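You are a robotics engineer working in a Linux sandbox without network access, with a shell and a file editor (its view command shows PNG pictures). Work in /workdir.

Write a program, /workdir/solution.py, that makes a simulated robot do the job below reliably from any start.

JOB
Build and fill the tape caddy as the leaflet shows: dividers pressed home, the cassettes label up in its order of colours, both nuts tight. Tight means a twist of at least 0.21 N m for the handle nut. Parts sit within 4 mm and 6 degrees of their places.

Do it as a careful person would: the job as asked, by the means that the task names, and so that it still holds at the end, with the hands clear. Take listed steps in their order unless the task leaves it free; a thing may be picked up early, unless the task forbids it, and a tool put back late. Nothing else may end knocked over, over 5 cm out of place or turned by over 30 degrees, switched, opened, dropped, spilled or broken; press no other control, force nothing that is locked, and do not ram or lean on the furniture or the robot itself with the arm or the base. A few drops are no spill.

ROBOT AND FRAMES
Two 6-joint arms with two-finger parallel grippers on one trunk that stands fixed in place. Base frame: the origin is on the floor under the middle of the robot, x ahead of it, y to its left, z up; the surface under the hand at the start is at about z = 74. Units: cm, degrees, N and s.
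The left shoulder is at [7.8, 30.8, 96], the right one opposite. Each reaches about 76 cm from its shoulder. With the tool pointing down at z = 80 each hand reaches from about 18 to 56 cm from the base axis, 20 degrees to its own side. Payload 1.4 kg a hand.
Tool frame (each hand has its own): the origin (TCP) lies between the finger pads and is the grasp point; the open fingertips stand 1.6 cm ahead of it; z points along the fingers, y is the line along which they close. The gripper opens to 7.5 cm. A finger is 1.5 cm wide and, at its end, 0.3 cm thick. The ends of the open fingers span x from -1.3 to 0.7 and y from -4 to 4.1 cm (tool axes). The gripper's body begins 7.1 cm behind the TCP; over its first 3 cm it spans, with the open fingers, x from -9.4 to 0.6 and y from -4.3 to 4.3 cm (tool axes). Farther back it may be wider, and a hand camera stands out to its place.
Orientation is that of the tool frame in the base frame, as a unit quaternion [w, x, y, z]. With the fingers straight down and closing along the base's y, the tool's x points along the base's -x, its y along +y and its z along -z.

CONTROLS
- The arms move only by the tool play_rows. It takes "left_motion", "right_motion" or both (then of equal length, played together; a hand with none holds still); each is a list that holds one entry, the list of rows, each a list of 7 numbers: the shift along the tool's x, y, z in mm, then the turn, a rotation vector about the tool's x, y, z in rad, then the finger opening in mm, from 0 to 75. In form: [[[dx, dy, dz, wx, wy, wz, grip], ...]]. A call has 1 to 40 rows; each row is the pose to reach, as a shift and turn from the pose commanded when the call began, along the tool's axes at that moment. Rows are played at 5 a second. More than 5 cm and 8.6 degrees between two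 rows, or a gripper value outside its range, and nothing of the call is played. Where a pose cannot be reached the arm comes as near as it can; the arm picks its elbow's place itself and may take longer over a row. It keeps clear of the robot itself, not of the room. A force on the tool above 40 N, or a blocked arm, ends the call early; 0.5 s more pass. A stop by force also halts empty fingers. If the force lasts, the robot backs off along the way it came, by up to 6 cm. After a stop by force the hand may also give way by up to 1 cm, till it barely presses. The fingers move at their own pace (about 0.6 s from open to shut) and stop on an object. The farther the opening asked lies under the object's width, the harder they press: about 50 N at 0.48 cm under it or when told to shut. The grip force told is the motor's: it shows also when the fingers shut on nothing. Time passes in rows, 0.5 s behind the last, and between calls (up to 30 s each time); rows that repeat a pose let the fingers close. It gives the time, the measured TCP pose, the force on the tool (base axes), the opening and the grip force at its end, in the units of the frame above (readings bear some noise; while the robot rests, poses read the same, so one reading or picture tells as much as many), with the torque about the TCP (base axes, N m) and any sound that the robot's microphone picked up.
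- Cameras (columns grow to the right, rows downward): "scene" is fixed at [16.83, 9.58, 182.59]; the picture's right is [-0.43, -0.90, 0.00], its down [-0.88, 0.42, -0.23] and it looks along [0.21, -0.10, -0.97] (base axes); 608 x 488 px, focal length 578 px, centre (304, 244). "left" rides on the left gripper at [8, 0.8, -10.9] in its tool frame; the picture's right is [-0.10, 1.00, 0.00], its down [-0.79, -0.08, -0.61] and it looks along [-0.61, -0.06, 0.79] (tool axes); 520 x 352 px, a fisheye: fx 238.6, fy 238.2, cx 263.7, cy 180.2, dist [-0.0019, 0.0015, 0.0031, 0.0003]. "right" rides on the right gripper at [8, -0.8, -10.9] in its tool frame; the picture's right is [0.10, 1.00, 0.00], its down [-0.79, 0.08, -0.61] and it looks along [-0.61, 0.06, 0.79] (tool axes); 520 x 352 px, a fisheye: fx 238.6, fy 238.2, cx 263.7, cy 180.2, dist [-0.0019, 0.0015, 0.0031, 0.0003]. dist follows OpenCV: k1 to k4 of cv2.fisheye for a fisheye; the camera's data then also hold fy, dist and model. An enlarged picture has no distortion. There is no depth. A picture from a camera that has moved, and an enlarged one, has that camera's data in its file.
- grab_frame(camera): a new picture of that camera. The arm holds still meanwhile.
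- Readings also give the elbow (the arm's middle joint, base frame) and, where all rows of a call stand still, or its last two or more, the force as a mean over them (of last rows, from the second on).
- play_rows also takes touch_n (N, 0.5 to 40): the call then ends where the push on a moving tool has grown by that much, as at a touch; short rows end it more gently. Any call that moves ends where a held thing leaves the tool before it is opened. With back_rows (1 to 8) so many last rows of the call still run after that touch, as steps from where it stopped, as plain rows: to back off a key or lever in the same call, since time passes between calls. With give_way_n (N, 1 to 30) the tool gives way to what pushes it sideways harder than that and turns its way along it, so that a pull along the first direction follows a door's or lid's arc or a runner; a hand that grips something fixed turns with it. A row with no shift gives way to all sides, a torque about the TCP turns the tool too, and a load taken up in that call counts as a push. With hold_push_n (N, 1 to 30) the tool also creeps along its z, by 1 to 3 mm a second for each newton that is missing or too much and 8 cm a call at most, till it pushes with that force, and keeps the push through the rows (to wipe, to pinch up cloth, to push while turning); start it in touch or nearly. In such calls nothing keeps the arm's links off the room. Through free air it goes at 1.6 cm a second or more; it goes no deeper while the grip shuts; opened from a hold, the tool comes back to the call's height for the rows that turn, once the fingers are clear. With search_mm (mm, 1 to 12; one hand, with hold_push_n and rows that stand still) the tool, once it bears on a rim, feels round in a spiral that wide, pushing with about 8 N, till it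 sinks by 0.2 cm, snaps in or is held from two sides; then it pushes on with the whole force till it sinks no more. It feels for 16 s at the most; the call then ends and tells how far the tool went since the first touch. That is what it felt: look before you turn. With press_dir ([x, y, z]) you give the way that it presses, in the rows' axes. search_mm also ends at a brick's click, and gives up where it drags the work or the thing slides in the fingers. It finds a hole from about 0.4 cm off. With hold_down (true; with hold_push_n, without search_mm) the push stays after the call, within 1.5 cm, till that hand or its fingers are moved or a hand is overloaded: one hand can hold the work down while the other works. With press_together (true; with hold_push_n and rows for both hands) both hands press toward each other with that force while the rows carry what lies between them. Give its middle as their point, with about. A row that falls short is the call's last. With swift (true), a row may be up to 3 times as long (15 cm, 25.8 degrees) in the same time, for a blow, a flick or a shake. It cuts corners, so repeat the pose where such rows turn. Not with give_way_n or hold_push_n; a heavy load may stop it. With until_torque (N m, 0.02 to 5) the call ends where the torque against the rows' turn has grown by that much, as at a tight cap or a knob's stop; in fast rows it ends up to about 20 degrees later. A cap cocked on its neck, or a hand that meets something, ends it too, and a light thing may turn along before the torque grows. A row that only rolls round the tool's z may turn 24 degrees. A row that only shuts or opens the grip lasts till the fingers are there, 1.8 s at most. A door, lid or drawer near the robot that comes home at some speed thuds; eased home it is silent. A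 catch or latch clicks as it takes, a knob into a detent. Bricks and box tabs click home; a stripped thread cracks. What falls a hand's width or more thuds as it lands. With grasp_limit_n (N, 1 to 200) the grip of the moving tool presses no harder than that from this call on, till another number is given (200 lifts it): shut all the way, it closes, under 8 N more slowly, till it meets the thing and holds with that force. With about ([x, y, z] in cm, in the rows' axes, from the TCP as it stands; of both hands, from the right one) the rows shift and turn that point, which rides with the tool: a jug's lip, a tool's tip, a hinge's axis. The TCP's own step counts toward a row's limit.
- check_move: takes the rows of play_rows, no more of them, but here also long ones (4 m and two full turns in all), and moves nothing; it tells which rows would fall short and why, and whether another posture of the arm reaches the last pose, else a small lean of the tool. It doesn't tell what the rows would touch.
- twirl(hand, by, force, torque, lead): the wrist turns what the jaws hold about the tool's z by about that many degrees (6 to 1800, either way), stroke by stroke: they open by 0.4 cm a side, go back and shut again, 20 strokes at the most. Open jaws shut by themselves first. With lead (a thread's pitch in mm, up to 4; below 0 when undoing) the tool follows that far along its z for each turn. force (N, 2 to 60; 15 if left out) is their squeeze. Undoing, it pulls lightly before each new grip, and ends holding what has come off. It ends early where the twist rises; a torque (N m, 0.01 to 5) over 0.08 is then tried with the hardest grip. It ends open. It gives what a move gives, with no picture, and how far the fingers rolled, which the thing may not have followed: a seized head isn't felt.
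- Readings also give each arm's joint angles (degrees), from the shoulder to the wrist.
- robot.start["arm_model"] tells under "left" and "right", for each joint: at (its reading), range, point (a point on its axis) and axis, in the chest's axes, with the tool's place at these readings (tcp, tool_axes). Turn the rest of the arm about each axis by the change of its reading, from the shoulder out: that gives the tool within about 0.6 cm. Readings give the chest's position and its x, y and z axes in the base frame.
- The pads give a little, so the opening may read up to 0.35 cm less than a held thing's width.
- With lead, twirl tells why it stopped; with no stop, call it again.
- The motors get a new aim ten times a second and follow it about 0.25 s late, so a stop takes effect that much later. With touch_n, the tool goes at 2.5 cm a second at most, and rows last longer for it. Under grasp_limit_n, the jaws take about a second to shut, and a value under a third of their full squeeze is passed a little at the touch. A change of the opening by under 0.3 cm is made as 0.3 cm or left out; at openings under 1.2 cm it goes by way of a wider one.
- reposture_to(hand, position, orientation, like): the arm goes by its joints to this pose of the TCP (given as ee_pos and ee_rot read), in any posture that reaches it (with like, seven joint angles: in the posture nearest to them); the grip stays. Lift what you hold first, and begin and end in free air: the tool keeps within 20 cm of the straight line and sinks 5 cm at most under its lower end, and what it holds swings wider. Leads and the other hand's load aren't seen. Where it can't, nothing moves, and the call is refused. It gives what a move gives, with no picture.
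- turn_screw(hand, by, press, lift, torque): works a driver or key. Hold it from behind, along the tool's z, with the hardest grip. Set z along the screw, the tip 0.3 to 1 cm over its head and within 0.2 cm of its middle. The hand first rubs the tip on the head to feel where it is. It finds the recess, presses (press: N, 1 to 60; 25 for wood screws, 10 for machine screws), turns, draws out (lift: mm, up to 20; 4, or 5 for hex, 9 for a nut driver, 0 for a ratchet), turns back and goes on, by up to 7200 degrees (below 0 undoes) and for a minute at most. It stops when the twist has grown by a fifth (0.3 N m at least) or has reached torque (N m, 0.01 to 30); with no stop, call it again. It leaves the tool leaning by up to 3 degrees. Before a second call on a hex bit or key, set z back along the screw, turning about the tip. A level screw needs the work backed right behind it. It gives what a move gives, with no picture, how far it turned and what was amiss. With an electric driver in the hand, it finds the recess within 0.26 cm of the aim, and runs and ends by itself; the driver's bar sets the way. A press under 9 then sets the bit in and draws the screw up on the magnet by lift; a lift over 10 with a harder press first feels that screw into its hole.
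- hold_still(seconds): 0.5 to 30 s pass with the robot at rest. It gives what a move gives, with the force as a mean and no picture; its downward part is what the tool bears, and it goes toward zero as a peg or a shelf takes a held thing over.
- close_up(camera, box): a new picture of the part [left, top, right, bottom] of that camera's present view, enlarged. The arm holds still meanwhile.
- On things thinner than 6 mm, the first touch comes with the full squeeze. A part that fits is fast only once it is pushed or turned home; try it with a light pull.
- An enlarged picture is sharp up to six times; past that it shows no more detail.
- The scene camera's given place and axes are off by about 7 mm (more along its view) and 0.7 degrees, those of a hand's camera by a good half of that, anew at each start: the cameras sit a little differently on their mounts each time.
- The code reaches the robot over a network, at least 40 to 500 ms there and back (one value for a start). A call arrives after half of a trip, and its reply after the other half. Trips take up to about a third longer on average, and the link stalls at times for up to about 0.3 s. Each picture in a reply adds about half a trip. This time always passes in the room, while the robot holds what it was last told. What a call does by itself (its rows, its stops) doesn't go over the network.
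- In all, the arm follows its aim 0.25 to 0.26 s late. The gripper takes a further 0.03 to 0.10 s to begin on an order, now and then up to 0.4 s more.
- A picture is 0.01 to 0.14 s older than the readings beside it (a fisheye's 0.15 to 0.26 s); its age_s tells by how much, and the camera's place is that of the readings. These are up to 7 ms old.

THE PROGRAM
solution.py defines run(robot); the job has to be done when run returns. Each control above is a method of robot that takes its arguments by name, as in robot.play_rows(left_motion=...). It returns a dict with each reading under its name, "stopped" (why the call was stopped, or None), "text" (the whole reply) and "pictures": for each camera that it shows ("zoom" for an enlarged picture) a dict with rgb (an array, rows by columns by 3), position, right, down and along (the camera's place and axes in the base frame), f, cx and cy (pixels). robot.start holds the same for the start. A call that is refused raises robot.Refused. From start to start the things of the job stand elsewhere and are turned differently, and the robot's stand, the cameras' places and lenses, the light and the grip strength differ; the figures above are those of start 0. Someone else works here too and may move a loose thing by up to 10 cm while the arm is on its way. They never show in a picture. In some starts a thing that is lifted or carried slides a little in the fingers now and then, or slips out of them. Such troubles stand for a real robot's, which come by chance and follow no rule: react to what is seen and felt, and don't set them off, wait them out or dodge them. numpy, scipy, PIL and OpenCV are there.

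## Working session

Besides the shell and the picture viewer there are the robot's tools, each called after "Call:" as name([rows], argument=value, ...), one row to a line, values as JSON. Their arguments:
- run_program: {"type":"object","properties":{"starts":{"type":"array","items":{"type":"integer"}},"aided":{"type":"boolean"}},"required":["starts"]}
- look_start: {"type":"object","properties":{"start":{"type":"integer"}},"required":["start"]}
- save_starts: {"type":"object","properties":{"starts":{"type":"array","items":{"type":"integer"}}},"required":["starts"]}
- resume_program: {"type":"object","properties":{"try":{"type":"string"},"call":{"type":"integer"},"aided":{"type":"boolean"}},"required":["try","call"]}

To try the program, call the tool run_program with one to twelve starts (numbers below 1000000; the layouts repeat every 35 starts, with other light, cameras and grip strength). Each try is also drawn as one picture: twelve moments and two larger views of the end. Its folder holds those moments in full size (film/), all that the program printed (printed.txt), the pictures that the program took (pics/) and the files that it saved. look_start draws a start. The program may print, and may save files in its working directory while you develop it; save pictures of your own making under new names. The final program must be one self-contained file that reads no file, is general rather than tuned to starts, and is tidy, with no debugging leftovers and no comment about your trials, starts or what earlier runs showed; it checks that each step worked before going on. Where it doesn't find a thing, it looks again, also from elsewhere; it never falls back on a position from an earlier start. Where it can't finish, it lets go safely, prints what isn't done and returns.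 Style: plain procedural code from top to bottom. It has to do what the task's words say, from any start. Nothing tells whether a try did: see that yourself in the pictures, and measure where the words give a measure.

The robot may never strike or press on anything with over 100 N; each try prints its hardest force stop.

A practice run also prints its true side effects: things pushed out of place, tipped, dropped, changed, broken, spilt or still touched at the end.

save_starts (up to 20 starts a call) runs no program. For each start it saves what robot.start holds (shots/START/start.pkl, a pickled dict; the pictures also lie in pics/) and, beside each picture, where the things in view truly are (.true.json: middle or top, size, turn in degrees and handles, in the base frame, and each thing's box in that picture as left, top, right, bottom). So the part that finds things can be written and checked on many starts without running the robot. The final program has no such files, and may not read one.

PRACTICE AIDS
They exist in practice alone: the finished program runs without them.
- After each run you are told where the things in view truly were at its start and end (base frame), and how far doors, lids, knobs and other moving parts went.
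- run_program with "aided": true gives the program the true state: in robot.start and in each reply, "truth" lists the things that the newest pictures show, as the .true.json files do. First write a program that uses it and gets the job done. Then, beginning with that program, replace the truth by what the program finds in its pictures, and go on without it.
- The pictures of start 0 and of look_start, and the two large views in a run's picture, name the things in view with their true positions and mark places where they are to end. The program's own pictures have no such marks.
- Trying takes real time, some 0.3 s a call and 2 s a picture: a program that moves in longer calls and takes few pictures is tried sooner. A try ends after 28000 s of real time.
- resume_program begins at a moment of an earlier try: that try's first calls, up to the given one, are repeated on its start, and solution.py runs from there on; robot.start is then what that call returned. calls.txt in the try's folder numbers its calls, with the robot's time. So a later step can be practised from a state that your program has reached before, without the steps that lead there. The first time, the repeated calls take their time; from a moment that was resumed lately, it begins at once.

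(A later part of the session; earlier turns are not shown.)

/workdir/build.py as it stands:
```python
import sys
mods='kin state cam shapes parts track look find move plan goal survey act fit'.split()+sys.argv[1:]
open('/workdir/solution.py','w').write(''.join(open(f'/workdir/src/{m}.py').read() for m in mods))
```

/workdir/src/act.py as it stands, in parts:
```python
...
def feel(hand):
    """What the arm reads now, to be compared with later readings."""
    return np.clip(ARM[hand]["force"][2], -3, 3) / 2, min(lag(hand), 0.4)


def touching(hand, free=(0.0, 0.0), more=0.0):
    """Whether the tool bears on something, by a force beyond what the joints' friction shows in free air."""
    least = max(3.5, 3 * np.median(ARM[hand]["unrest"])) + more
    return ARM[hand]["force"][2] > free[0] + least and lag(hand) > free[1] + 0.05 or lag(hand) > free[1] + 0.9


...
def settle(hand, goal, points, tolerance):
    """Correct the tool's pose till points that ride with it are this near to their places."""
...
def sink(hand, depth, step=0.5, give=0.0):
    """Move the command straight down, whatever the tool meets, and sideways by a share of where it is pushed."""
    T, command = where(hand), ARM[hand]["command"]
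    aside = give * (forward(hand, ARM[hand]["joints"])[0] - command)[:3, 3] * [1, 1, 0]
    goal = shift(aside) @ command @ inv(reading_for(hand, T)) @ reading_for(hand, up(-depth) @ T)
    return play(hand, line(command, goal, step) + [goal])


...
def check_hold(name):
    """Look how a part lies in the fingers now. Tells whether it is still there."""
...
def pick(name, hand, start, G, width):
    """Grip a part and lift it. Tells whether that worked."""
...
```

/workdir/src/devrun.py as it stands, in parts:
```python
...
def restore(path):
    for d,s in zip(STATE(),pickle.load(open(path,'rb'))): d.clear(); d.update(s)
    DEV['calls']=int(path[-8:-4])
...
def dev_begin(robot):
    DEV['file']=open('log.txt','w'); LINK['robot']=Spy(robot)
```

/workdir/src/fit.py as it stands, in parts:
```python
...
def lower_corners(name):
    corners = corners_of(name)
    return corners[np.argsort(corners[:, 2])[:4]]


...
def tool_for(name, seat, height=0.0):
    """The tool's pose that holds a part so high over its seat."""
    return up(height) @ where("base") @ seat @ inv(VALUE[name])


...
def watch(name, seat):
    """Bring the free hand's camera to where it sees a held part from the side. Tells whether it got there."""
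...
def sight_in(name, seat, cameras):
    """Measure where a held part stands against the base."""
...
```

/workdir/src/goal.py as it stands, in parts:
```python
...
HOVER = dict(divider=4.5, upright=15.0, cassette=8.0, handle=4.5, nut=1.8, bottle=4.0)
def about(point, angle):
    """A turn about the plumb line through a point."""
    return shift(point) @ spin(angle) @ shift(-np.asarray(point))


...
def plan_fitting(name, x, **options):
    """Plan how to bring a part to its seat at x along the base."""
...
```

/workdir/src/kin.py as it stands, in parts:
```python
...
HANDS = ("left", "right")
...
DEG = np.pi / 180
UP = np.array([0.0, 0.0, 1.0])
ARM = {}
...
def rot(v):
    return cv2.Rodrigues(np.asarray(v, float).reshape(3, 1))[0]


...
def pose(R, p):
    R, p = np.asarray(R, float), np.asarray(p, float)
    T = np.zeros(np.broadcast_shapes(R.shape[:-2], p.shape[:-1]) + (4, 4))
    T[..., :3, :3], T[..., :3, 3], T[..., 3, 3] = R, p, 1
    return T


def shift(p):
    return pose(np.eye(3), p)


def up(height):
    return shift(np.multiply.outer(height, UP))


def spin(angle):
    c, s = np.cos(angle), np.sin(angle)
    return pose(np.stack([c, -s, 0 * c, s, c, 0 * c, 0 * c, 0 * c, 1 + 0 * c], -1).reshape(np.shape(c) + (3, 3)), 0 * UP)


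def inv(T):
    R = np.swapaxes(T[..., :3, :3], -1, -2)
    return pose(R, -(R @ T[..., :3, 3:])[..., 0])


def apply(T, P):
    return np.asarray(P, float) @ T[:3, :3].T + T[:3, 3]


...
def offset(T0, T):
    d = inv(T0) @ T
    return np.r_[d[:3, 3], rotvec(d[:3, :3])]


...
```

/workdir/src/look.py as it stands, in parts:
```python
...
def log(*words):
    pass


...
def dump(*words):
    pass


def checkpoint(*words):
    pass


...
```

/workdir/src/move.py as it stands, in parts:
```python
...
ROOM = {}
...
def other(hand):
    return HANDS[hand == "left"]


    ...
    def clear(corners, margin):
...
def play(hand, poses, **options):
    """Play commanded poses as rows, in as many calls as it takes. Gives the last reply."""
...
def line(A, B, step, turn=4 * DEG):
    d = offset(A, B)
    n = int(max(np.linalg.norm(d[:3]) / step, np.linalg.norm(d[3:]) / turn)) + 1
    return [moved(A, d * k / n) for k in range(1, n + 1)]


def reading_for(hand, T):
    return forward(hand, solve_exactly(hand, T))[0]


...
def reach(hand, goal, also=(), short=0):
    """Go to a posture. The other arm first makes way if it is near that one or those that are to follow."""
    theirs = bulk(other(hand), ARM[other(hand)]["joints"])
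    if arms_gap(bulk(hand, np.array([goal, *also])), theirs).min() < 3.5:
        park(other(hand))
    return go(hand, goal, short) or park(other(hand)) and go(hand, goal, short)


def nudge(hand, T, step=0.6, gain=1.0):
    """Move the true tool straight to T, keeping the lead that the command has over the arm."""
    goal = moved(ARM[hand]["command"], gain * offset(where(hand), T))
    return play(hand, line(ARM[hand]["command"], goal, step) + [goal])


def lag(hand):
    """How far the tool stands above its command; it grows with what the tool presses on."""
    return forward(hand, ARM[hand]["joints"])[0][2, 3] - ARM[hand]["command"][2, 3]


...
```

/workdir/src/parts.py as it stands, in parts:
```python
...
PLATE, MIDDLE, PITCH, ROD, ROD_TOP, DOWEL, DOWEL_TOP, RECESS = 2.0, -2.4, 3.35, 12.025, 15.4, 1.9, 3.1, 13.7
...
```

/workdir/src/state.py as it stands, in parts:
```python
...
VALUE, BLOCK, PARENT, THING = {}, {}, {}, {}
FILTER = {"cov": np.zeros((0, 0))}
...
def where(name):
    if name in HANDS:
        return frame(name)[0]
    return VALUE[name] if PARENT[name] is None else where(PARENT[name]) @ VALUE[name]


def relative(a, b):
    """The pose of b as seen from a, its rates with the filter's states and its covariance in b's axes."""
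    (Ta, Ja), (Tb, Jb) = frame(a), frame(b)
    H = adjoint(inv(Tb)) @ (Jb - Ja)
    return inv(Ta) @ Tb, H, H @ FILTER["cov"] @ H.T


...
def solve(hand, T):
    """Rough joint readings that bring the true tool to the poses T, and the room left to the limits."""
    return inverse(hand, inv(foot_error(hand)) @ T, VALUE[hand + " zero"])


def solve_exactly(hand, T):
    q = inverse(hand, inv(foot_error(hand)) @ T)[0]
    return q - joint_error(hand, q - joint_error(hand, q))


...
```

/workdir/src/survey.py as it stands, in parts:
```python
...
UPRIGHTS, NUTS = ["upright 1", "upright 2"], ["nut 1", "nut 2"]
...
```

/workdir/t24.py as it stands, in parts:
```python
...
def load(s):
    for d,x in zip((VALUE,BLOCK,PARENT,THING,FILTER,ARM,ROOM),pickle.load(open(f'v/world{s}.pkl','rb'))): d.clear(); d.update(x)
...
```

```bash
cd /workdir && cat src/track.py src/shapes.py src/exp7.py src/exp8.py src/devtruth.py; cat dev.py
```

```text
# ---------------------------------------------------------------- matching a model's edges to a picture

def expected_colour(solids, index, normal, directions, up):
    """Log colours of what rays meet; rays that meet no solid and point down meet the table."""
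    paints = np.array([PAINT.get(s["paint"], (np.nan,) * 3) for _, s in solids] + [PAINT["table"]], float)[index]
    paints[(index < 0) & (directions @ up > -0.2)] = np.nan
    shade = np.where(index < 0, 1.0, np.clip(normal @ up, -0.3, 1))[:, None]
    return np.log(paints * (np.array([0.52, 0.58, 0.6]) * (1 - shade) + shade) + 8)


def edge_samples(pic, T, shape, others, step=14.0):
    """The visible edge points of a body at T in the camera's frame, with the colour step to expect at each."""
    own = spread_out(shape, T)
    P, tangent, edge = [np.zeros((0, 3))], [np.zeros((0, 3))], [np.zeros(0, int)]
    for Ts, s in own:
        if s["edges"]:
            for p, t in outline(s, inv(Ts)[:3, 3], step * np.linalg.norm(Ts[:3, 3]) / pic["f"]):
                P.append(apply(Ts, p))
                tangent.append(t @ Ts[:3, :3].T)
                edge.append(np.full(len(p), len(edge)))
    P, tangent, edge = np.vstack(P), np.vstack(tangent), np.concatenate(edge)
    uv = project(pic, P)
    along = unit(project(pic, P + 0.01 * tangent) - uv)
    keep = (P[:, 2] > 2) & in_view(pic, uv, 3)
    P, uv, along, edge = P[keep], uv[keep], along[keep], edge[keep]
    across = along[:, ::-1] * [1, -1]
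    solids, n, dist = own + others, len(P), np.linalg.norm(P, axis=1)
    side = across * (1.2 + 0.04 * pic["f"] / dist)[:, None]
    directions = rays(pic, np.vstack([uv + side, uv - side, uv]))
    depth, index, normal = cast(np.zeros(3), directions, solids)
    robot = np.array([s["paint"] == "robot" for _, s in solids] + [False])[index] & (depth < np.tile(dist, 3) + 1.5)
    colour = expected_colour(solids, index, normal, directions, pic["up"])
    mine = (index >= 0) & (index < len(own))
    a, b = slice(0, n), slice(n, 2 * n)
    keep = (depth[2 * n:] > dist - 0.3 - 2 * dist / pic["f"]) & (mine[a] | mine[b]) & ~robot[a] & ~robot[b]
    change = colour[a] - colour[b]
    change += 1.5 * (change - change.mean(1, keepdims=True))
    size = np.linalg.norm(change, axis=1)
    keep &= ~((size < 0.05) & (np.sum(normal[a] * normal[b], 1) > 0.9))
    known = size > 0.25
    change = np.where(known[:, None], change / (size[:, None] + 1e-9), 0.0)
    return dict(X=apply(inv(T), P[keep]), across=across[keep], change=change[keep], known=known[keep],
                edge=edge[keep], dist=dist[keep])


def pixel_rates(pic, T, X):
    """Pixels of body points and how they move with the body's six degrees of freedom."""
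    uv = project(pic, apply(T, X))
    return uv, np.stack([(project(pic, apply(moved(T, d), X)) - uv) / 1e-4 for d in np.eye(6) * 1e-4], -1)


def step_strength(step, m):
    """How strongly relative colour steps (samples, places, rgb) look like the expected ones."""
    step = 2.5 * step - 0.5 * (step[..., :1] + step[..., 1:2] + step[..., 2:])
    signed = np.einsum("nkc,nc->nk", step, m["change"].astype(np.float32))
    return np.where(m["known"][:, None], signed, 0.7 * np.sqrt(np.einsum("nkc,nkc->nk", step, step)))


def coarse_match(pic, T, cov, sample):
    """Search the poses that cov allows for the one whose edges fit best, from blurred to sharp."""
    root, rng = np.linalg.cholesky(cov + 1e-12 * np.eye(6)), np.random.default_rng(0)
    T0, centre, width = T, np.zeros(6), 1.15 * np.eye(6)
    for _ in range(9):
        T = moved(T0, root @ centre)
        m = sample(T, 22.0)
        if len(m["X"]) < 4:
            return T
        some = rng.permutation(len(m["X"]))[:130]
        m = {k: v[some] for k, v in m.items()}
        uv, J = pixel_rates(pic, T, m["X"])
        draws = rng.standard_normal((600, 6)) @ width.T
        draws[0] = 0
        slide = (J @ root).astype(np.float32) @ draws.T.astype(np.float32)
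        scatter = np.median(np.linalg.norm(slide[:, :, :60], axis=1))
        if scatter < 2.2:
            return T
        sigma = 2.0 ** np.clip(np.round(np.log2(scatter / 4)), 0, 3)
        at, side = uv[:, None] + slide.transpose(0, 2, 1), 1.3 * sigma * m["across"][:, None]
        a, b = pick_pixels(smooth(pic, sigma), at + side), pick_pixels(smooth(pic, sigma), at - side)
        score = 60 * np.tanh(step_strength(2 * (a - b) / (a + b + 16), m) / 0.45).mean(0)
        best = draws[np.argsort(0.5 * np.sum((centre + draws) ** 2, 1) - score)[:14]]
        lead = 0.6 * best[0] + 0.4 * best[:4].mean(0)
        centre = centre + lead
        width = np.linalg.cholesky(0.55 * (best - lead).T @ (best - lead) / len(best) + 0.15 * width @ width.T)
    return moved(T0, root @ centre)


def edge_offsets(pic, T, m, reach):
    """How far across each edge sample the picture's edge lies, and how much it is to be trusted."""
    uv, J = pixel_rates(pic, T, m["X"])
    t = np.arange(-reach - 1.5, reach + 1.6, 0.5)
    along = m["across"][:, ::-1] * [-1, 1]
    at = uv[:, None] + t[:, None] * m["across"][:, None]
    profile = sum(pick_pixels(smooth(pic, 0.8), at + k * along[:, None]) for k in (-1.5, 0, 1.5)) / 3
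    strength = step_strength((profile[:, 4:] - profile[:, :-4]) / (profile.mean(1, keepdims=True) + 12), m)
    t, left, mid, right = t[3:-3], strength[:, :-2], strength[:, 1:-1], strength[:, 2:]
    peak = (mid >= left) & (mid > right) & (mid > 0.035)
    k = np.argmax(np.where(peak, np.sqrt(np.abs(mid)) * np.exp(-0.5 * (t / (0.7 * reach)) ** 2), 0), 1)
    i = np.arange(len(uv))
    bend = left[i, k] - 2 * mid[i, k] + right[i, k] - 1e-9
    found = t[k] + 0.25 * np.clip((left[i, k] - right[i, k]) / bend, -1, 1)
    trust = np.where(peak[i, k], np.clip(mid[i, k] / 0.15, 0, 1), 0.0)
    return found, trust, np.einsum("nc,ncd->nd", m["across"], J)


def match(pic, T0, cov, sample):
    """Fit a body's pose in the camera's frame. Gives the pose, its covariance, the share of edges found and
    their number. sample(T, step) gives the body's edge points."""
    T = coarse_match(pic, T0, cov, sample)
    prior = np.linalg.inv(cov + 1e-12 * np.eye(6))
    for reach in (7.0, 4.5, 3.0):
        m = sample(T, 12.0)
        if len(m["X"]) < 4:
            return T0, cov, 0.0, 0
        found, trust, J = edge_offsets(pic, T, m, reach)
        noise = np.hypot(0.35, 0.015 * pic["f"] / m["dist"])
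        weight = trust / np.maximum(np.bincount(m["edge"])[m["edge"]] / 3, 1) / noise ** 2
        d = np.zeros(6)
        for scale in (0.5, 0.35, 0.25, 0.2, 0.2):
            w = weight / (1 + ((found - J @ d) / np.maximum(scale * reach, 1.3 * noise)) ** 2) ** 2
            info = prior + J.T @ (J * w[:, None])
            d = np.linalg.solve(info, J.T @ (w * found) - prior @ offset(T0, T))
        T = moved(T, d)
    return T, np.linalg.inv(info), np.mean((np.abs(found - J @ d) < 0.6 + 1.8 * noise) & (trust > 0.3)), len(found)


# ---------------------------------------------------------------- solids, and how a camera sees them

PAINT = dict(table=(110, 165, 160), pale=(232, 198, 132), brown=(150, 102, 76), brass=(228, 175, 42),
             white=(235, 232, 222), hole=(45, 35, 25), tray=(200, 198, 185), cap=(70, 110, 215),
             green=(55, 145, 65), red=(205, 45, 40), blue=(55, 100, 200), yellow=(240, 205, 45),
             purple=(110, 55, 160), orange=(240, 125, 45), black=(52, 54, 54))


def box(centre, size, paint, bevel=0.0, edges=True):
    half = np.array(size, float) / 2
    return dict(kind="box", T=shift(centre), half=half, paint=paint, bevel=bevel, edges=edges,
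                normals=np.vstack([np.eye(3), -np.eye(3)]), offsets=np.tile(half, 2), reach=np.linalg.norm(half))


def cone(foot, radii, height, paint, turn=(0, 0, 0), edges="sides top foot"):
    """A cylinder or a cone's stump that stands on foot, along z turned by turn."""
    a = np.arange(16) * np.pi / 8
    r0, r1 = np.broadcast_to(radii, 2)
    slope = np.arctan2(r0 - r1, height)
    normals = np.vstack([np.column_stack([np.cos(a) * np.cos(slope), np.sin(a) * np.cos(slope),
                                          np.full(16, np.sin(slope))]), UP, -UP])
    R = rot(turn)
    return dict(kind="cone", T=pose(R, foot + R[:, 2] * height / 2), radii=(r0, r1), paint=paint, edges=edges,
                half=np.array([max(r0, r1), max(r0, r1), height / 2]), normals=normals,
                offsets=np.r_[np.full(16, (r0 + r1) / 2 * np.cos(slope)), height / 2, height / 2],
                reach=np.hypot(max(r0, r1), height / 2))


def hole(centre, radius):
    """The dark mouth of a hole in a top or bottom face."""
    return cone(centre, radius, 0.004, "hole", (np.pi * (centre[2] < 0), 0, 0), "top")


def hull(points, grow):
    points = np.array(points, float)
    middle = points.mean(0)
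    planes = np.unique(np.round(ConvexHull(points - middle).equations, 5), axis=0)
    return dict(kind="hull", T=shift(middle), paint="robot", edges=False, normals=planes[:, :3],
                offsets=grow - planes[:, 3], reach=np.linalg.norm(points - middle, axis=1).max() + 2 * grow)


def spread_out(shape, T):
    return [(T @ s["T"], s) for s in shape]


def cast(origin, directions, solids):
    """For each ray: the distance to the first solid, its index (-1 for none) and the normal there."""
    n = len(directions)
    depth, index, normal = np.full(n, np.inf), np.full(n, -1), np.zeros((n, 3))
    for k, (T, s) in enumerate(solids):
        to = T[:3, 3] - origin
        across = np.sum(to * to, -1) - np.sum(to * directions, 1) ** 2
        near = np.flatnonzero(across < s["reach"] ** 2)
        if len(near) == 0:
            continue
        normals = s["normals"] @ T[:3, :3].T
        rate = directions[near] @ normals.T + 1e-12
        t = (s["offsets"] + (to[near] if to.ndim == 2 else to) @ normals.T) / rate
        entries = np.where(rate < 0, t, -np.inf)
        face = entries.argmax(1)
        enter = entries[np.arange(len(near)), face]
        hit = (enter < np.where(rate > 0, t, np.inf).min(1)) & (enter > 0) & (enter < depth[near])
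        depth[near[hit]], index[near[hit]], normal[near[hit]] = enter[hit], k, normals[face[hit]]
    return depth, index, normal


def outline(s, eye, spacing):
    """The edges of a solid as seen from eye: a list of (points, tangents) in the solid's frame."""
    found, half = [], s["half"]

    def line(a, b):
        length = np.linalg.norm(b - a)
        n = int(np.clip(length / spacing, 1, 30) + 0.99)
        found.append((a + np.outer((np.arange(n) + 0.5) / n, b - a), np.tile((b - a) / length, (n, 1))))

    if s["kind"] == "box":
        for i in range(3):
            j, k = (i + 1) % 3, (i + 2) % 3
            for sj, sk in ((1, 1), (1, -1), (-1, 1), (-1, -1)):
                seen = int(sj * eye[j] > half[j]) + int(sk * eye[k] > half[k])
                if seen == 0 or half[i] < 0.15:
                    continue
                mid, out, along = np.zeros(3), np.zeros(3), np.eye(3)[i]
                mid[j], mid[k], out[j], out[k] = sj * (half[j] - s["bevel"]), sk * (half[k] - s["bevel"]), sj, sk
                if seen == 1:
                    out[j], out[k] = mid[k] - eye[k], eye[j] - mid[j]
                    out *= np.sign(out[j] * sj + out[k] * sk)
                mid += s["bevel"] * unit(out)
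                end = along * (half[i] - min(0.15, half[i] / 3))
                line(mid - end, mid + end)
        return found
    r0, r1 = s["radii"]
    facing = np.arctan2(eye[1], eye[0])
    spread = np.arccos(np.clip((r0 + (r1 - r0) * (eye[2] + half[2]) / (2 * half[2]))
                               / (np.hypot(eye[0], eye[1]) + 1e-9), -1, 1))
    if "sides" in s["edges"] and 0.05 < spread < 3.1:
        for a in (facing - spread, facing + spread):
            c = np.array([np.cos(a), np.sin(a), 0])
            line(c * r0 - half[2] * UP, c * r1 + half[2] * UP)
    for name, r, z in (("top", r1, half[2]), ("foot", r0, -half[2])):
        span = np.pi if np.sign(z) * (eye[2] - z) > 0 else spread
        if name in s["edges"] and (span == np.pi or half[2] > 0.01):
            n = int(np.clip(2 * span * r / spacing, 8 * span / np.pi, 24) + 0.5)
            a = facing + span * ((np.arange(n) + 0.5) / max(n, 1) * 2 - 1)
            found.append((np.column_stack([r * np.cos(a), r * np.sin(a), np.full(n, z)]),
                          np.column_stack([-np.sin(a), np.cos(a), np.zeros(n)])))
    return found
def run(robot):
    dev_begin(robot); start_filter(robot.start); out=[]
    rng=np.random.default_rng(1)
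    for hand in HANDS:
        C=ARM[hand]['command']; n=0
        while n<220:
            q=rng.uniform(ARM[hand]['range'][:,0],ARM[hand]['range'][:,1]); q[0]=rng.uniform(-125,95)*DEG
            T=forward(hand,q)[0]
            r=np.hypot(*(T[:2,3]-ARM[hand]['foot'][:2]))
            if not(75<T[2,3]<100 and T[2,2]<-0.1 and r<36 and T[0,3]>5): continue
            d=offset(C,T); n+=1
            try: rep=robot.check_move(**{hand+'_motion':[[[float(x) for x in (*(10*d[:3]),*d[3:],75)]]]})
            except robot.Refused as e: rep={'text':'REFUSED '+str(e)}
            out.append((hand,q,rep['text']))
    pickle.dump(out,open('probe.pkl','wb'))
K=np.array([5,6,5,0.4,0.3,0.25])/DEG
def lever(hand,point,q):
    T,P,A=forward(hand,q); return np.cross(A,(point-P)/100)
def run(robot):
    dev_begin(robot); restore('/workdir/runs/017_start0/state0569.pkl'); hand='right'
    rec=[r for r in pickle.load(open('/workdir/runs/017_start0/rec.pkl','rb')) if r[0]==564][0]
    ARM[hand].update(command=rec[4],grip=0.0); take_in(robot.start)
    def tell(tag,r):
        q=ARM[hand]['joints']; T,P,A=forward(hand,q); F=ARM[hand]['force']
        log(tag,'F',F,'M',np.array(r[hand+'_wrist_torque']),'dq',np.degrees(q-inverse(hand,ARM[hand]['command'])[0]),'tau',lever(hand,T[:3,3],q)@F+A@r[hand+'_wrist_torque'],'p',T[:3,3])
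    log(np.degrees(ARM[hand]['joints']),read_pose(robot.start,hand)[:3,2])
    for k in range(3):
        T=forward(hand,ARM[hand]['joints'])[0]; tell('relax',play(hand,line(ARM[hand]['command'],T,0.4)+[T]))
    q0=ARM[hand]['joints'].copy(); p=forward(hand,q0)[0][:3,3]
    for F in [(0,0,5),(0,0,10),(0,0,15),(0,0,20),(0,0,25),(0,0,15),(5,0,15),(-5,0,15),(0,5,15),(0,-5,15),(0,0,15),(0,0,5),(0,0,0)]:
        T=forward(hand,q0-lever(hand,p,q0)@np.array(F,float)/K)[0]
        tell(str(F),play(hand,line(ARM[hand]['command'],T,0.4,2*DEG)+[T]*2))
def add_truth(things,cm=0.1,deg=0.7):
    n={}
    for t in things:
        kind=t['name'].split()[-1]; col=t['name'].split()[0] if kind=='cassette' else None
        n[kind]=n.get(kind,0)+1
        name=col or (kind+' %d'%n[kind] if kind in('divider','upright') else kind)
        T=shift(t['centre'])@spin(t['yaw']*DEG)
        if kind=='base': T[2,3]=TABLE
        if t['tilt']==90: T=T@pose(rot([0,np.pi/2,0]),0*UP)
        if kind=='cassette': T[2,3]=78.05
        add_thing(name,kind,T,level_cov(T,cm,deg,0.5 if kind=='cassette' else 0.03),col)
def goal_poses(kind,x):
    z=dict(divider=PLATE+1.9,upright=PLATE+5.25,cassette=PLATE+3.45,handle=PLATE+11.3,nut=ROD_TOP+0.55,bottle=0.8+3.7)[kind]
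    yaws=np.arange(24)*15*DEG if kind in ROUND else (0,np.pi)
    G=[where('base')@shift([x,0,z])@spin(a) for a in yaws]
    if kind=='handle': G+=[g@pose(rot([np.pi,0,0]),0*UP) for g in G]
    return G
import sys,pickle,json,os,time
MODS='kin state cam shapes parts track look find move plan goal survey act fit'.split()+os.environ.get('MORE','').split()
for _m in MODS:
    exec(compile(open(f'/workdir/src/{_m}.py').read(),f'/workdir/src/{_m}.py','exec'))
np.set_printoptions(precision=3,suppress=True,linewidth=200)
def shot(s): return pickle.load(open(f'/workdir/shots/{s}/start.pkl','rb'))
def bgr(pic,scale=1): return cv2.resize(np.ascontiguousarray(pic['rgb'][...,::-1]),None,fx=scale,fy=scale,interpolation=cv2.INTER_CUBIC if scale>=1 else cv2.INTER_AREA)
def dots(im,uv,scale=1,col=(0,0,255),r=14):
    for u in uv: cv2.circle(im,(int(((u[0]+.5)*scale-.5)*16),int(((u[1]+.5)*scale-.5)*16)),r,col,-1,cv2.LINE_AA,4)
    return im
def draw(pic,names=None,scale=1,im=None,col=(0,0,255),step=7.0):
    if im is None: im=bgr(pic,scale)
    for n in names or THING:
        T=relative(pic['camera']+' camera',n)[0]
        m=edge_samples(pic,T,THING[n]['shape'],surroundings(pic,[n]),step)
        dots(im,project(pic,apply(T,m['X'])),scale,col)
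    return im
def sheet(ims,out,cols=4):
    h=max(i.shape[0] for i in ims); w=max(i.shape[1] for i in ims)
    ims=[np.pad(i,((0,h-i.shape[0]),(0,w-i.shape[1]),(0,0))) for i in ims]
    while len(ims)%cols: ims.append(ims[0]*0)
    cv2.imwrite(out,np.vstack([np.hstack(ims[i:i+cols]) for i in range(0,len(ims),cols)]))
def truth_of(s):
    out=[]
    for c in ('scene','right','left'):
        for t in json.load(open(f'/workdir/shots/{s}/pics/000_{c}.true.json'))['things']:
            if not any(t['centre']==o['centre'] for o in out): out.append(t)
    return out
exec(open('/workdir/src/devtruth.py').read())
def load_state(path='/workdir/v/state0.pkl'):
    for d,s in zip((VALUE,BLOCK,PARENT,THING,FILTER,ARM),pickle.load(open(path,'rb'))): d.clear(); d.update(s)
def sync(l):
    for h in HANDS: note_joints(h,inverse(h,read_pose(l['r'],h))[0]); ARM[h]['gap']=l['r'][h+'_finger_gap']
    return adopt(l['pic'],l['cam'])
def all_points(pic,T,shape,step=12.0):
    P=[]
    for Ts,s in spread_out(shape,T):
        if s['edges']:
            for p,t in outline(s,inv(Ts)[:3,3],step*np.linalg.norm(Ts[:3,3])/pic['f']): P.append(apply(Ts,p))
    return np.vstack(P)
def fit_geometry(views,g,names,rounds=(10,8,6,5,4,3,3),sd=0.3):
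    from scipy.spatial import cKDTree
    for reach in rounds:
        H=np.eye(len(names))/sd**2; b=np.zeros(len(names)); store=[]; allm=[]
        for v in views:
            pic,T=v['pic'],v['T']; make=lambda g:part_shape(v['kind'],v['colour'],g)
            m=edge_samples(pic,T,make(g),v['others'],12.0)
            if len(m['X'])<6: store.append(None); continue
            found,trust,J=edge_offsets(pic,T,m,reach)
            P=apply(T,m['X']); K=[]
            for n in names:
                Q=all_points(pic,T,make({**g,n:g[n]+1e-3})); d,i=cKDTree(Q).query(P)
                k=np.sum((project(pic,Q[i])-project(pic,P))*m['across'],1)/1e-3; k[d>0.02]=0; K.append(k)
            K=np.array(K).T
            w=trust/(1+(found/(0.4*reach))**2)**2/3
            pr=np.linalg.inv(v['cov'])
            A=J.T@(J*w[:,None])+pr; Bm=J.T@(K*w[:,None]); a=J.T@(w*found)-pr@offset(v['T0'],T)
            H+=K.T@(K*w[:,None])-Bm.T@np.linalg.solve(A,Bm); b+=K.T@(w*found)-Bm.T@np.linalg.solve(A,a)
            store.append((A,Bm,a)); allm.append(found[trust>0.3])
        d=np.linalg.solve(H,b)
        for n,x in zip(names,d): g[n]+=x
        for v,s in zip(views,store):
            if s is not None: v['T']=moved(v['T'],np.linalg.solve(s[0],s[2]-s[1]@d))
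    print('mad %.2f'%np.median(np.abs(np.concatenate(allm))),' '.join('%s=%.3f(%.3f)'%(n,g[n],s) for n,s in zip(names,np.sqrt(np.diag(np.linalg.inv(H))))))
    return g
def view_of(pic,n):
    T,H,cov=relative(pic['camera']+' camera',n)
    return dict(pic=pic,T=T,T0=T,cov=cov+variances(0.01,0.03),others=surroundings(pic,[n]),kind=THING[n]['kind'],colour=THING[n]['colour'],name=n)
def survey(s,run='012'):
    d=pickle.load(open(f'/workdir/runs/{run}_start{s}/survey.pkl','rb')); THING.clear(); start_filter(d['start']); return d['pics']
def enter(l):
    for h in HANDS: note_joints(h,l['joints'][h])
    return l['pic']

def log(*w): print(*[('%.3g'%x if isinstance(x,float) else x) for x in w])
def fake_zoom(pics):
    def snap(camera,points=None,border=8):
        if points is None: return pics[0]
        P=apply(inv(where(camera+' camera')),points)
        inside=[p for p in pics[1:] if in_view(p,project(p,P),1).all()]
        return dict(inside[0] if inside else pics[0])
    return snap
```

```bash
cd /workdir && ls runs/00[2-9]*/pics | head -60; ls runs/019_start0/film; cat runs/019_start0/printed.txt | tail; cat shots/0/pics/000_scene.true.json | head -c 2500
```

```text
runs/002_start0/pics:
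000_left.json
000_left.png
000_right.json
000_right.png
000_scene.json
000_scene.png
001_zoom.json
001_zoom.png
002_zoom.json
002_zoom.png
003_zoom.json
003_zoom.png
004_zoom.json
004_zoom.png
005_zoom.json
005_zoom.png
006_zoom.json
006_zoom.png
007_zoom.json
007_zoom.png
008_zoom.json
008_zoom.png
009_zoom.json
009_zoom.png
010_zoom.json
010_zoom.png
011_zoom.json
011_zoom.png
012_zoom.json
012_zoom.png
013_zoom.json
013_zoom.png

runs/003_start0/pics:
000_left.json
000_left.png
000_right.json
000_right.png
000_scene.json
000_scene.png

runs/004_start0/pics:
000_left.json
000_left.png
000_right.json
000_right.png
000_scene.json
000_scene.png
056_right.json
056_right.png
057_zoom.json
057_zoom.png
058_zoom.json
058_zoom.png
059_zoom.json
059_zoom.png

runs/005_start5/pics:
000_left.json
00_896s.png
01_945s.png
02_995s.png
03_1048s.png
04_1104s.png
05_1163s.png
06_1291s.png
07_1360s.png
08_1432s.png
09_1508s.png
10_1590s.png
11_1632s.png
{"time_s": 0.0, "things": [{"name": "caddy base", "centre": [45.0, -1.0, 81.7], "size": [33.2, 13.2, 15.4], "yaw": -90.0, "tilt": 0, "foot_top_z": [74.0, 89.4], "box": [196, 153, 381, 285]}, {"name": "caddy upright", "centre": [44.5, -25.1, 79.2], "size": [2.0, 5.6, 10.5], "yaw": -116.0, "tilt": 0, "foot_top_z": [74.0, 84.5], "box": [394, 166, 405, 185]}, {"name": "caddy upright", "centre": [44.5, -33.1, 79.2], "size": [2.0, 5.6, 10.5], "yaw": -112.0, "tilt": 0, "foot_top_z": [74.0, 84.5]}, {"name": "caddy handle", "centre": [32.9, -5.9, 74.8], "size": [27.0, 2.6, 1.6], "yaw": 80.0, "tilt": 0, "foot_top_z": [74.0, 75.6], "box": [269, 239, 409, 288]}, {"name": "head cleaner bottle", "centre": [31.7, -24.2, 77.7], "size": [3.0, 3.0, 7.4], "yaw": -170.0, "tilt": 0, "foot_top_z": [74.0, 81.4], "box": [418, 216, 439, 238]}, {"name": "green cassette",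 "centre": [36.6, 28.6, 78.0], "size": [1.7, 10.9, 6.9], "yaw": -83.0, "tilt": 0, "foot_top_z": [74.6, 81.5], "box": [137, 292, 182, 351]}, {"name": "red cassette", "centre": [35.3, 38.4, 78.0], "size": [1.7, 10.9, 6.9], "yaw": -83.0, "tilt": 0, "foot_top_z": [74.6, 81.5], "box": [87, 322, 135, 381]}, {"name": "blue cassette", "centre": [37.4, 22.0, 78.0], "size": [1.7, 10.9, 6.9], "yaw": -83.0, "tilt": 0, "foot_top_z": [74.6, 81.5], "box": [169, 272, 213, 331]}, {"name": "yellow cassette", "centre": [36.1, 31.8, 78.0], "size": [1.7, 10.9, 6.9], "yaw": -83.0, "tilt": 0, "foot_top_z": [74.6, 81.5], "box": [120, 302, 167, 360]}, {"name": "purple cassette", "centre": [34.9, 41.6, 78.0], "size": [1.7, 10.9, 6.9], "yaw": -83.0, "tilt": 0, "foot_top_z": [74.6, 81.5], "box": [70, 332, 119, 391]}, {"name": "orange cassette", "centre": [37.0, 25.3, 78.0], "size": [1.7, 10.9, 6.9], "yaw": -83.0, "tilt": 0, "foot_top_z": [74.6, 81.5], "box": [153, 282, 198, 341]}, {"name": "black cassette", "centre": [35.7, 35.1, 78.0], "size": [1.7, 10.9, 6.9], "yaw": -83.0, "tilt": 0, "foot_top_z": [74.6, 81.5], "box": [104, 312, 151, 370]}, {"name": "tape divider", "centre": [38.0, -24.4, 74.7], "size": [1.4, 6.0, 3.8], "yaw": 0.0, "tilt": 90, "foot_top_z": [74.0, 75.4], "box": [394, 191, 430, 216]}, {"name": "tape divider", "centre": [54.5, -38.0, 74.7], "size": [1.4, 6.0, 3.8], "yaw": 166.0, "tilt": 90, "foot_top_z": [74.0, 75.4]}, {"name": "tape divider", "centre": [31.2, -31.5, 74.7], "size": [1.4, 6.0, 3.8], "yaw": -102.0, "tilt": 90, "foot_top_z": [74.0, 75.4], "box": [446, 199, 475, 233]}, {"name": "tape divider", "centre": [57.1, 4.
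```

View /workdir/runs/019_start0/film.png

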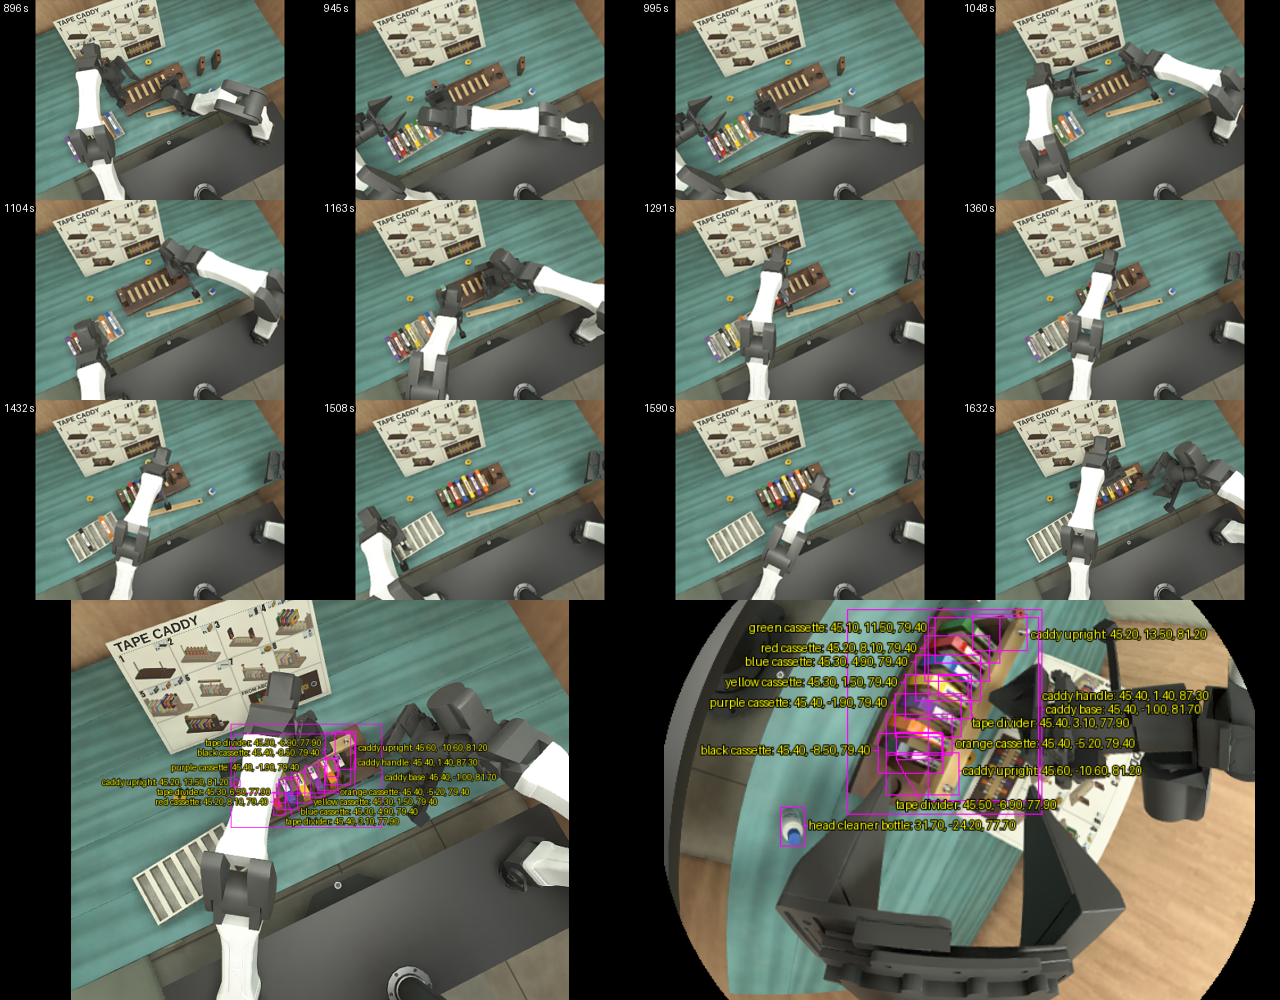

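```bash
cd /workdir && cat mont.py; python mont.py v/m.jpg 3 0.9 runs/002_start0/pics/00[1-6]_zoom.png; ls runs/004_start0/pics; python - <<'E'
import json
t=json.load(open('/workdir/shots/0/pics/000_scene.true.json'))
for x in t['things']: print(x['name'],x['centre'],x['size'],{k:v for k,v in x.items() if k not in('name','centre','size','box')})
print([k for k in t])
E
```

```text
import sys
from PIL import Image
def mont(files,out,cols=2,scale=1.0):
    ims=[Image.open(f).convert('RGB') for f in files]
    ims=[i.resize((int(i.width*scale),int(i.height*scale)),Image.LANCZOS) for i in ims]
    w=max(i.width for i in ims);h=max(i.height for i in ims)
    rows=(len(ims)+cols-1)//cols
    m=Image.new('RGB',(w*cols,h*rows))
    for k,i in enumerate(ims): m.paste(i,((k%cols)*w,(k//cols)*h))
    m.save(out)
if __name__=='__main__':
    mont(sys.argv[4:],sys.argv[1],int(sys.argv[2]),float(sys.argv[3]))
000_left.json
000_left.png
000_right.json
000_right.png
000_scene.json
000_scene.png
056_right.json
056_right.png
057_zoom.json
057_zoom.png
058_zoom.json
058_zoom.png
059_zoom.json
059_zoom.png
caddy base [45.0, -1.0, 81.7] [33.2, 13.2, 15.4] {'yaw': -90.0, 'tilt': 0, 'foot_top_z': [74.0, 89.4]}
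caddy upright [44.5, -25.1, 79.2] [2.0, 5.6, 10.5] {'yaw': -116.0, 'tilt': 0, 'foot_top_z': [74.0, 84.5]}
caddy upright [44.5, -33.1, 79.2] [2.0, 5.6, 10.5] {'yaw': -112.0, 'tilt': 0, 'foot_top_z': [74.0, 84.5]}
caddy handle [32.9, -5.9, 74.8] [27.0, 2.6, 1.6] {'yaw': 80.0, 'tilt': 0, 'foot_top_z': [74.0, 75.6]}
head cleaner bottle [31.7, -24.2, 77.7] [3.0, 3.0, 7.4] {'yaw': -170.0, 'tilt': 0, 'foot_top_z': [74.0, 81.4]}
green cassette [36.6, 28.6, 78.0] [1.7, 10.9, 6.9] {'yaw': -83.0, 'tilt': 0, 'foot_top_z': [74.6, 81.5]}
red cassette [35.3, 38.4, 78.0] [1.7, 10.9, 6.9] {'yaw': -83.0, 'tilt': 0, 'foot_top_z': [74.6, 81.5]}
blue cassette [37.4, 22.0, 78.0] [1.7, 10.9, 6.9] {'yaw': -83.0, 'tilt': 0, 'foot_top_z': [74.6, 81.5]}
yellow cassette [36.1, 31.8, 78.0] [1.7, 10.9, 6.9] {'yaw': -83.0, 'tilt': 0, 'foot_top_z': [74.6, 81.5]}
purple cassette [34.9, 41.6, 78.0] [1.7, 10.9, 6.9] {'yaw': -83.0, 'tilt': 0, 'foot_top_z': [74.6, 81.5]}
orange cassette [37.0, 25.3, 78.0] [1.7, 10.9, 6.9] {'yaw': -83.0, 'tilt': 0, 'foot_top_z': [74.6, 81.5]}
black cassette [35.7, 35.1, 78.0] [1.7, 10.9, 6.9] {'yaw': -83.0, 'tilt': 0, 'foot_top_z': [74.6, 81.5]}
tape divider [38.0, -24.4, 74.7] [1.4, 6.0, 3.8] {'yaw': 0.0, 'tilt': 90, 'foot_top_z': [74.0, 75.4]}
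tape divider [54.5, -38.0, 74.7] [1.4, 6.0, 3.8] {'yaw': 166.0, 'tilt': 90, 'foot_top_z': [74.0, 75.4]}
tape divider [31.2, -31.5, 74.7] [1.4, 6.0, 3.8] {'yaw': -102.0, 'tilt': 90, 'foot_top_z': [74.0, 75.4]}
tape divider [57.1, 4.8, 74.7] [1.4, 6.0, 3.8] {'yaw': 44.0, 'tilt': 90, 'foot_top_z': [74.0, 75.4]}
['time_s', 'things']
```

View /workdir/v/m.jpg

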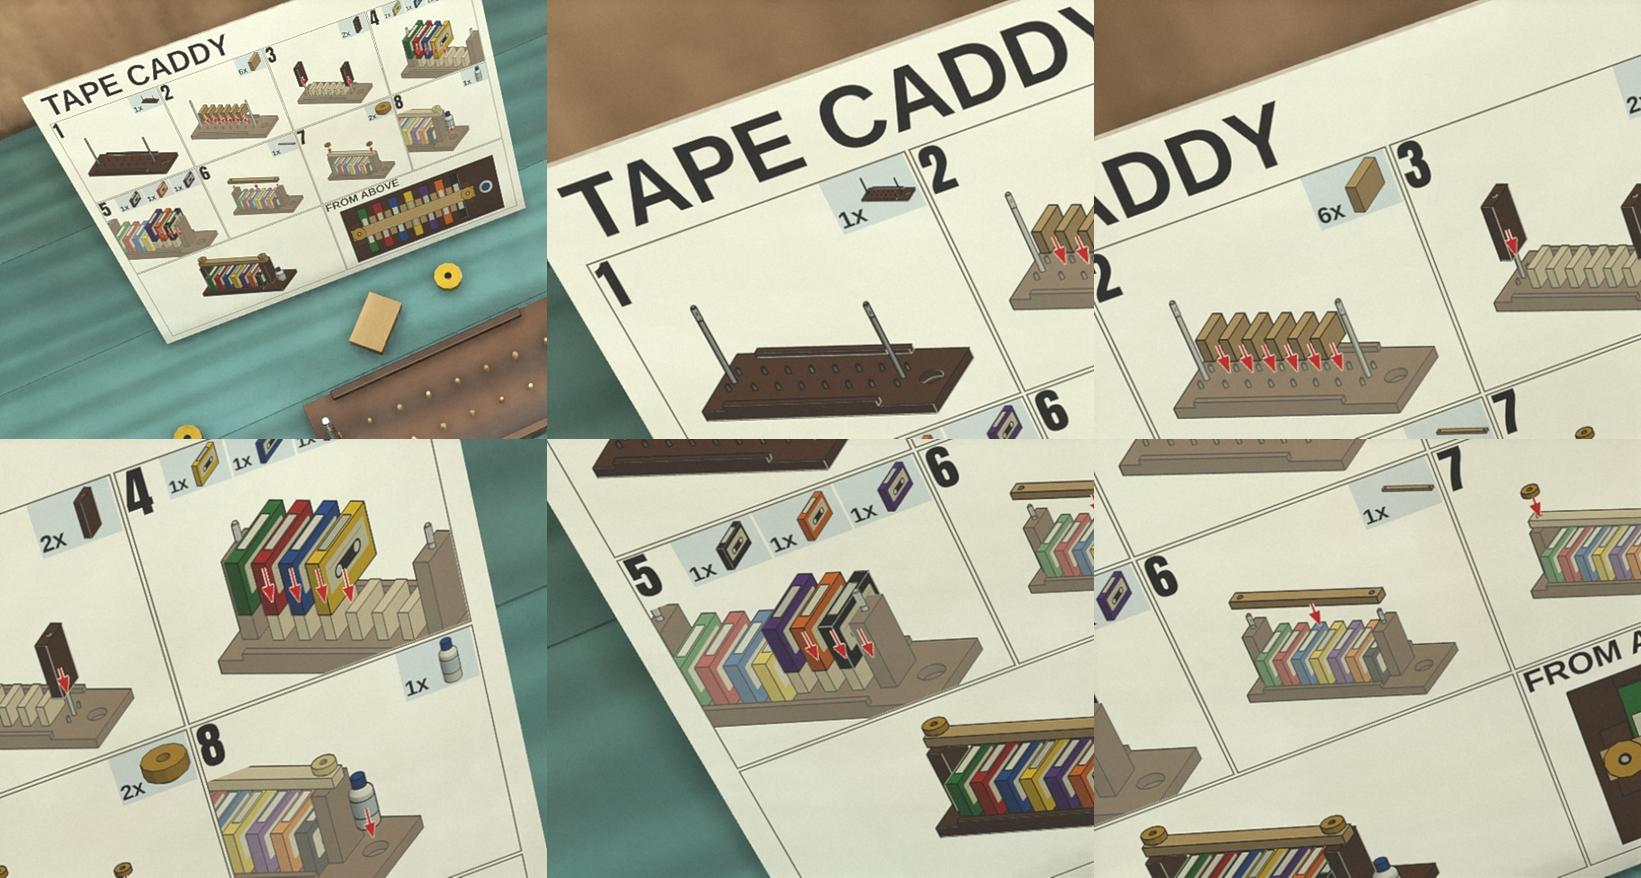

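```bash
cd /workdir && cat > t40.py <<'E'
exec(open('/workdir/dev.py').read())
STATE=lambda:(VALUE,BLOCK,PARENT,THING,FILTER,ARM,ROOM)
for d,s in zip(STATE(),pickle.load(open('/workdir/runs/019_start0/state1102.pkl','rb'))): d.clear(); d.update(s)
for h in HANDS: print(h,np.degrees(ARM[h]['range']).T, ARM[h]['foot'])
for n in NUTS+['base','bottle']: print(n,where(n)[:3,3])
for n in NUTS:
  for x in (MIDDLE-ROD,MIDDLE+ROD):
    t=time.time(); c,steps=plan_fitting(n,x)
    print(n,x,c,time.time()-t)
    for s in steps: print('  ',s[0],(s[1]@s[2])[:3,2],(s[4]@s[2])[:3,2],s[2][:3,3],np.degrees(solve(s[0],s[4]@s[2])[0]))
# stroke ranges vs base distance
for r in (35,40,45,50,55,60,65,68):
  out=[]
  for tilt in (0,10,20,30,40,50,60,-10,-20,-30,-40,-50,-60):
    P=ARM['left']['foot']*[1,1,0]+[r,0,74+14.65]
    R=pose(np.diag([-1.,1,-1]),0*UP)@pose(rot([0,tilt*DEG,0]),0*UP)
    T=shift(P)@spin(np.arange(-180,180,5)*DEG)@R@shift([0,0,-1.2])
    room=np.minimum(solve('left',T)[1],solve('left',up(1.5)@T)[1])
    ok=np.r_[room>2,room>2]; best=cur=0
    for o in ok: cur=cur+1 if o else 0; best=max(best,cur)
    out.append('%d:%d'%(tilt,5*best))
  print(r,' '.join(out))
E
python t40.py
```

```text
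left [[-148.  -88.    2.  -88.    2. -118.]
 [ 173.  118.  175.   88.  178.  118.]] [ 6.   29.99 91.91]
right [[-148.  -88.    2.  -88.    2. -118.]
 [ 173.  118.  175.   88.  178.  118.]] [  6.   -30.01  91.91]
nut 1 [55.244 28.368 74.555]
nut 2 [59.715 -4.661 74.551]
base [46.354 -0.495 74.007]
bottle [ 32.512 -23.721  77.699]
nut 1 -14.425 2.1746811270713806 0.8036108016967773
   left [ 0.17  -0.036 -0.985] [ 0.168 -0.042 -0.985] [-0.374  0.     1.535] [21.312 38.037 68.676 66.546 89.093  7.687]
nut 1 9.625 2.890577793121338 0.8208916187286377
   left [ 0.629 -0.133 -0.766] [ 0.623 -0.158 -0.766] [-0.643  0.     1.316] [ 48.755  47.262  59.435  41.982 109.271  28.689]
nut 2 -14.425 2.9875742197036743 0.7582204341888428
   right [ 0.162  0.749 -0.643] [-0.01   0.766 -0.642] [-0.766  0.     1.193] [ 40.366  47.487  62.811  31.843  54.268 -36.007]
nut 2 9.625 2.6469117403030396 0.8253986835479736
   right [ 0.336  0.371 -0.866] [ 0.481  0.136 -0.866] [-0.5    0.     1.416] [27.974 19.766 99.134 31.082 96.676 12.272]
35 0:245 10:255 20:80 30:65 40:55 50:50 60:40 -10:235 -20:225 -30:210 -40:195 -50:180 -60:165
40 0:245 10:75 20:60 30:55 40:50 50:45 60:35 -10:235 -20:225 -30:205 -40:195 -50:180 -60:170
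45 0:70 10:45 20:45 30:40 40:35 50:35 60:30 -10:235 -20:200 -30:185 -40:175 -50:170 -60:165
50 0:0 10:20 20:25 30:30 40:30 50:30 60:20 -10:0 -20:145 -30:155 -40:155 -50:155 -60:155
55 0:0 10:0 20:5 30:15 40:20 50:15 60:15 -10:0 -20:0 -30:105 -40:125 -50:135 -60:145
60 0:0 10:0 20:0 30:0 40:0 50:5 60:5 -10:0 -20:0 -30:0 -40:80 -50:105 -60:125
65 0:0 10:0 20:0 30:0 40:0 50:0 60:0 -10:0 -20:0 -30:0 -40:0 -50:65 -60:95
68 0:0 10:0 20:0 30:0 40:0 50:0 60:0 -10:0 -20:0 -30:0 -40:0 -50:0 -60:75
```

```bash
cd /workdir && cat > src/exp9.py <<'E'
def tell(tag,hand,r=None,name=None,seat=None):
    log(tag,'F',ARM[hand]['force'],'M',np.array(r[hand+'_wrist_torque']) if r else '', 'lag %.2f gap %.2f'%(lag(hand),ARM[hand]['gap']), offset(seat,relative('base',name)[0])*[10,10,10,57,57,57] if name else '')
def run(robot):
    dev_begin(robot); restore('/workdir/runs/019_start0/state1102.pkl')
    try:
        name='nut 1'; x=MIDDLE-ROD
        cost,steps=plan_fitting(name,x)
        hand,start,G,width,goal=steps[0]
        log('pick',pick(name,hand,start,G,width)); checkpoint()
        kind='nut'; seat=inv(where('base'))@goal
        q=solve_exactly(hand,tool_for(name,seat,HOVER[kind]))
        log(reach(hand,q,[solve_exactly(hand,tool_for(name,seat))]), check_hold(name))
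        sight_in(name,seat,[hand])
        def line_up(height,tol): settle(hand,tool_for(name,seat,height),apply(inv(where(hand)),lower_corners(name)),tol)
        line_up(HOVER[kind],0.25); nudge(hand,tool_for(name,seat,0.55),0.8)
        sight_in(name,seat,[hand,'scene'])
        if watch(name,seat): sight_in(name,seat,[other(hand)])
        line_up(0.35,0.06)
        sight_in(name,seat,[other(hand)])
        checkpoint(); pickle.dump(seat,open('seat.pkl','wb'))
        free=feel(hand)
        for k in range(8):
            r=sink(hand,0.2,0.2); tell('sink',hand,r,name,seat)
            if touching(hand,free): break
        sight_in(name,seat,[other(hand)]); checkpoint()
        P=(where('base')@seat)[:3,3]
        for k in range(6):
            C=ARM[hand]['command']; T=where(hand)
            goal=C@inv(reading_for(hand,T))@reading_for(hand,about(P,-20*DEG)@T)
            r=play(hand,line(C,goal,1,5*DEG)+[goal]); tell('turn',hand,r,name,seat)
        sight_in(name,seat,[other(hand)]); checkpoint()
        for k in range(6):
            r=sink(hand,-0.25,0.2); tell('pull',hand,r,name,seat)
        sight_in(name,seat,[other(hand)])
    except Exception: log(traceback.format_exc())
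E
python build.py devrun exp9
```

```text
(no output)
```

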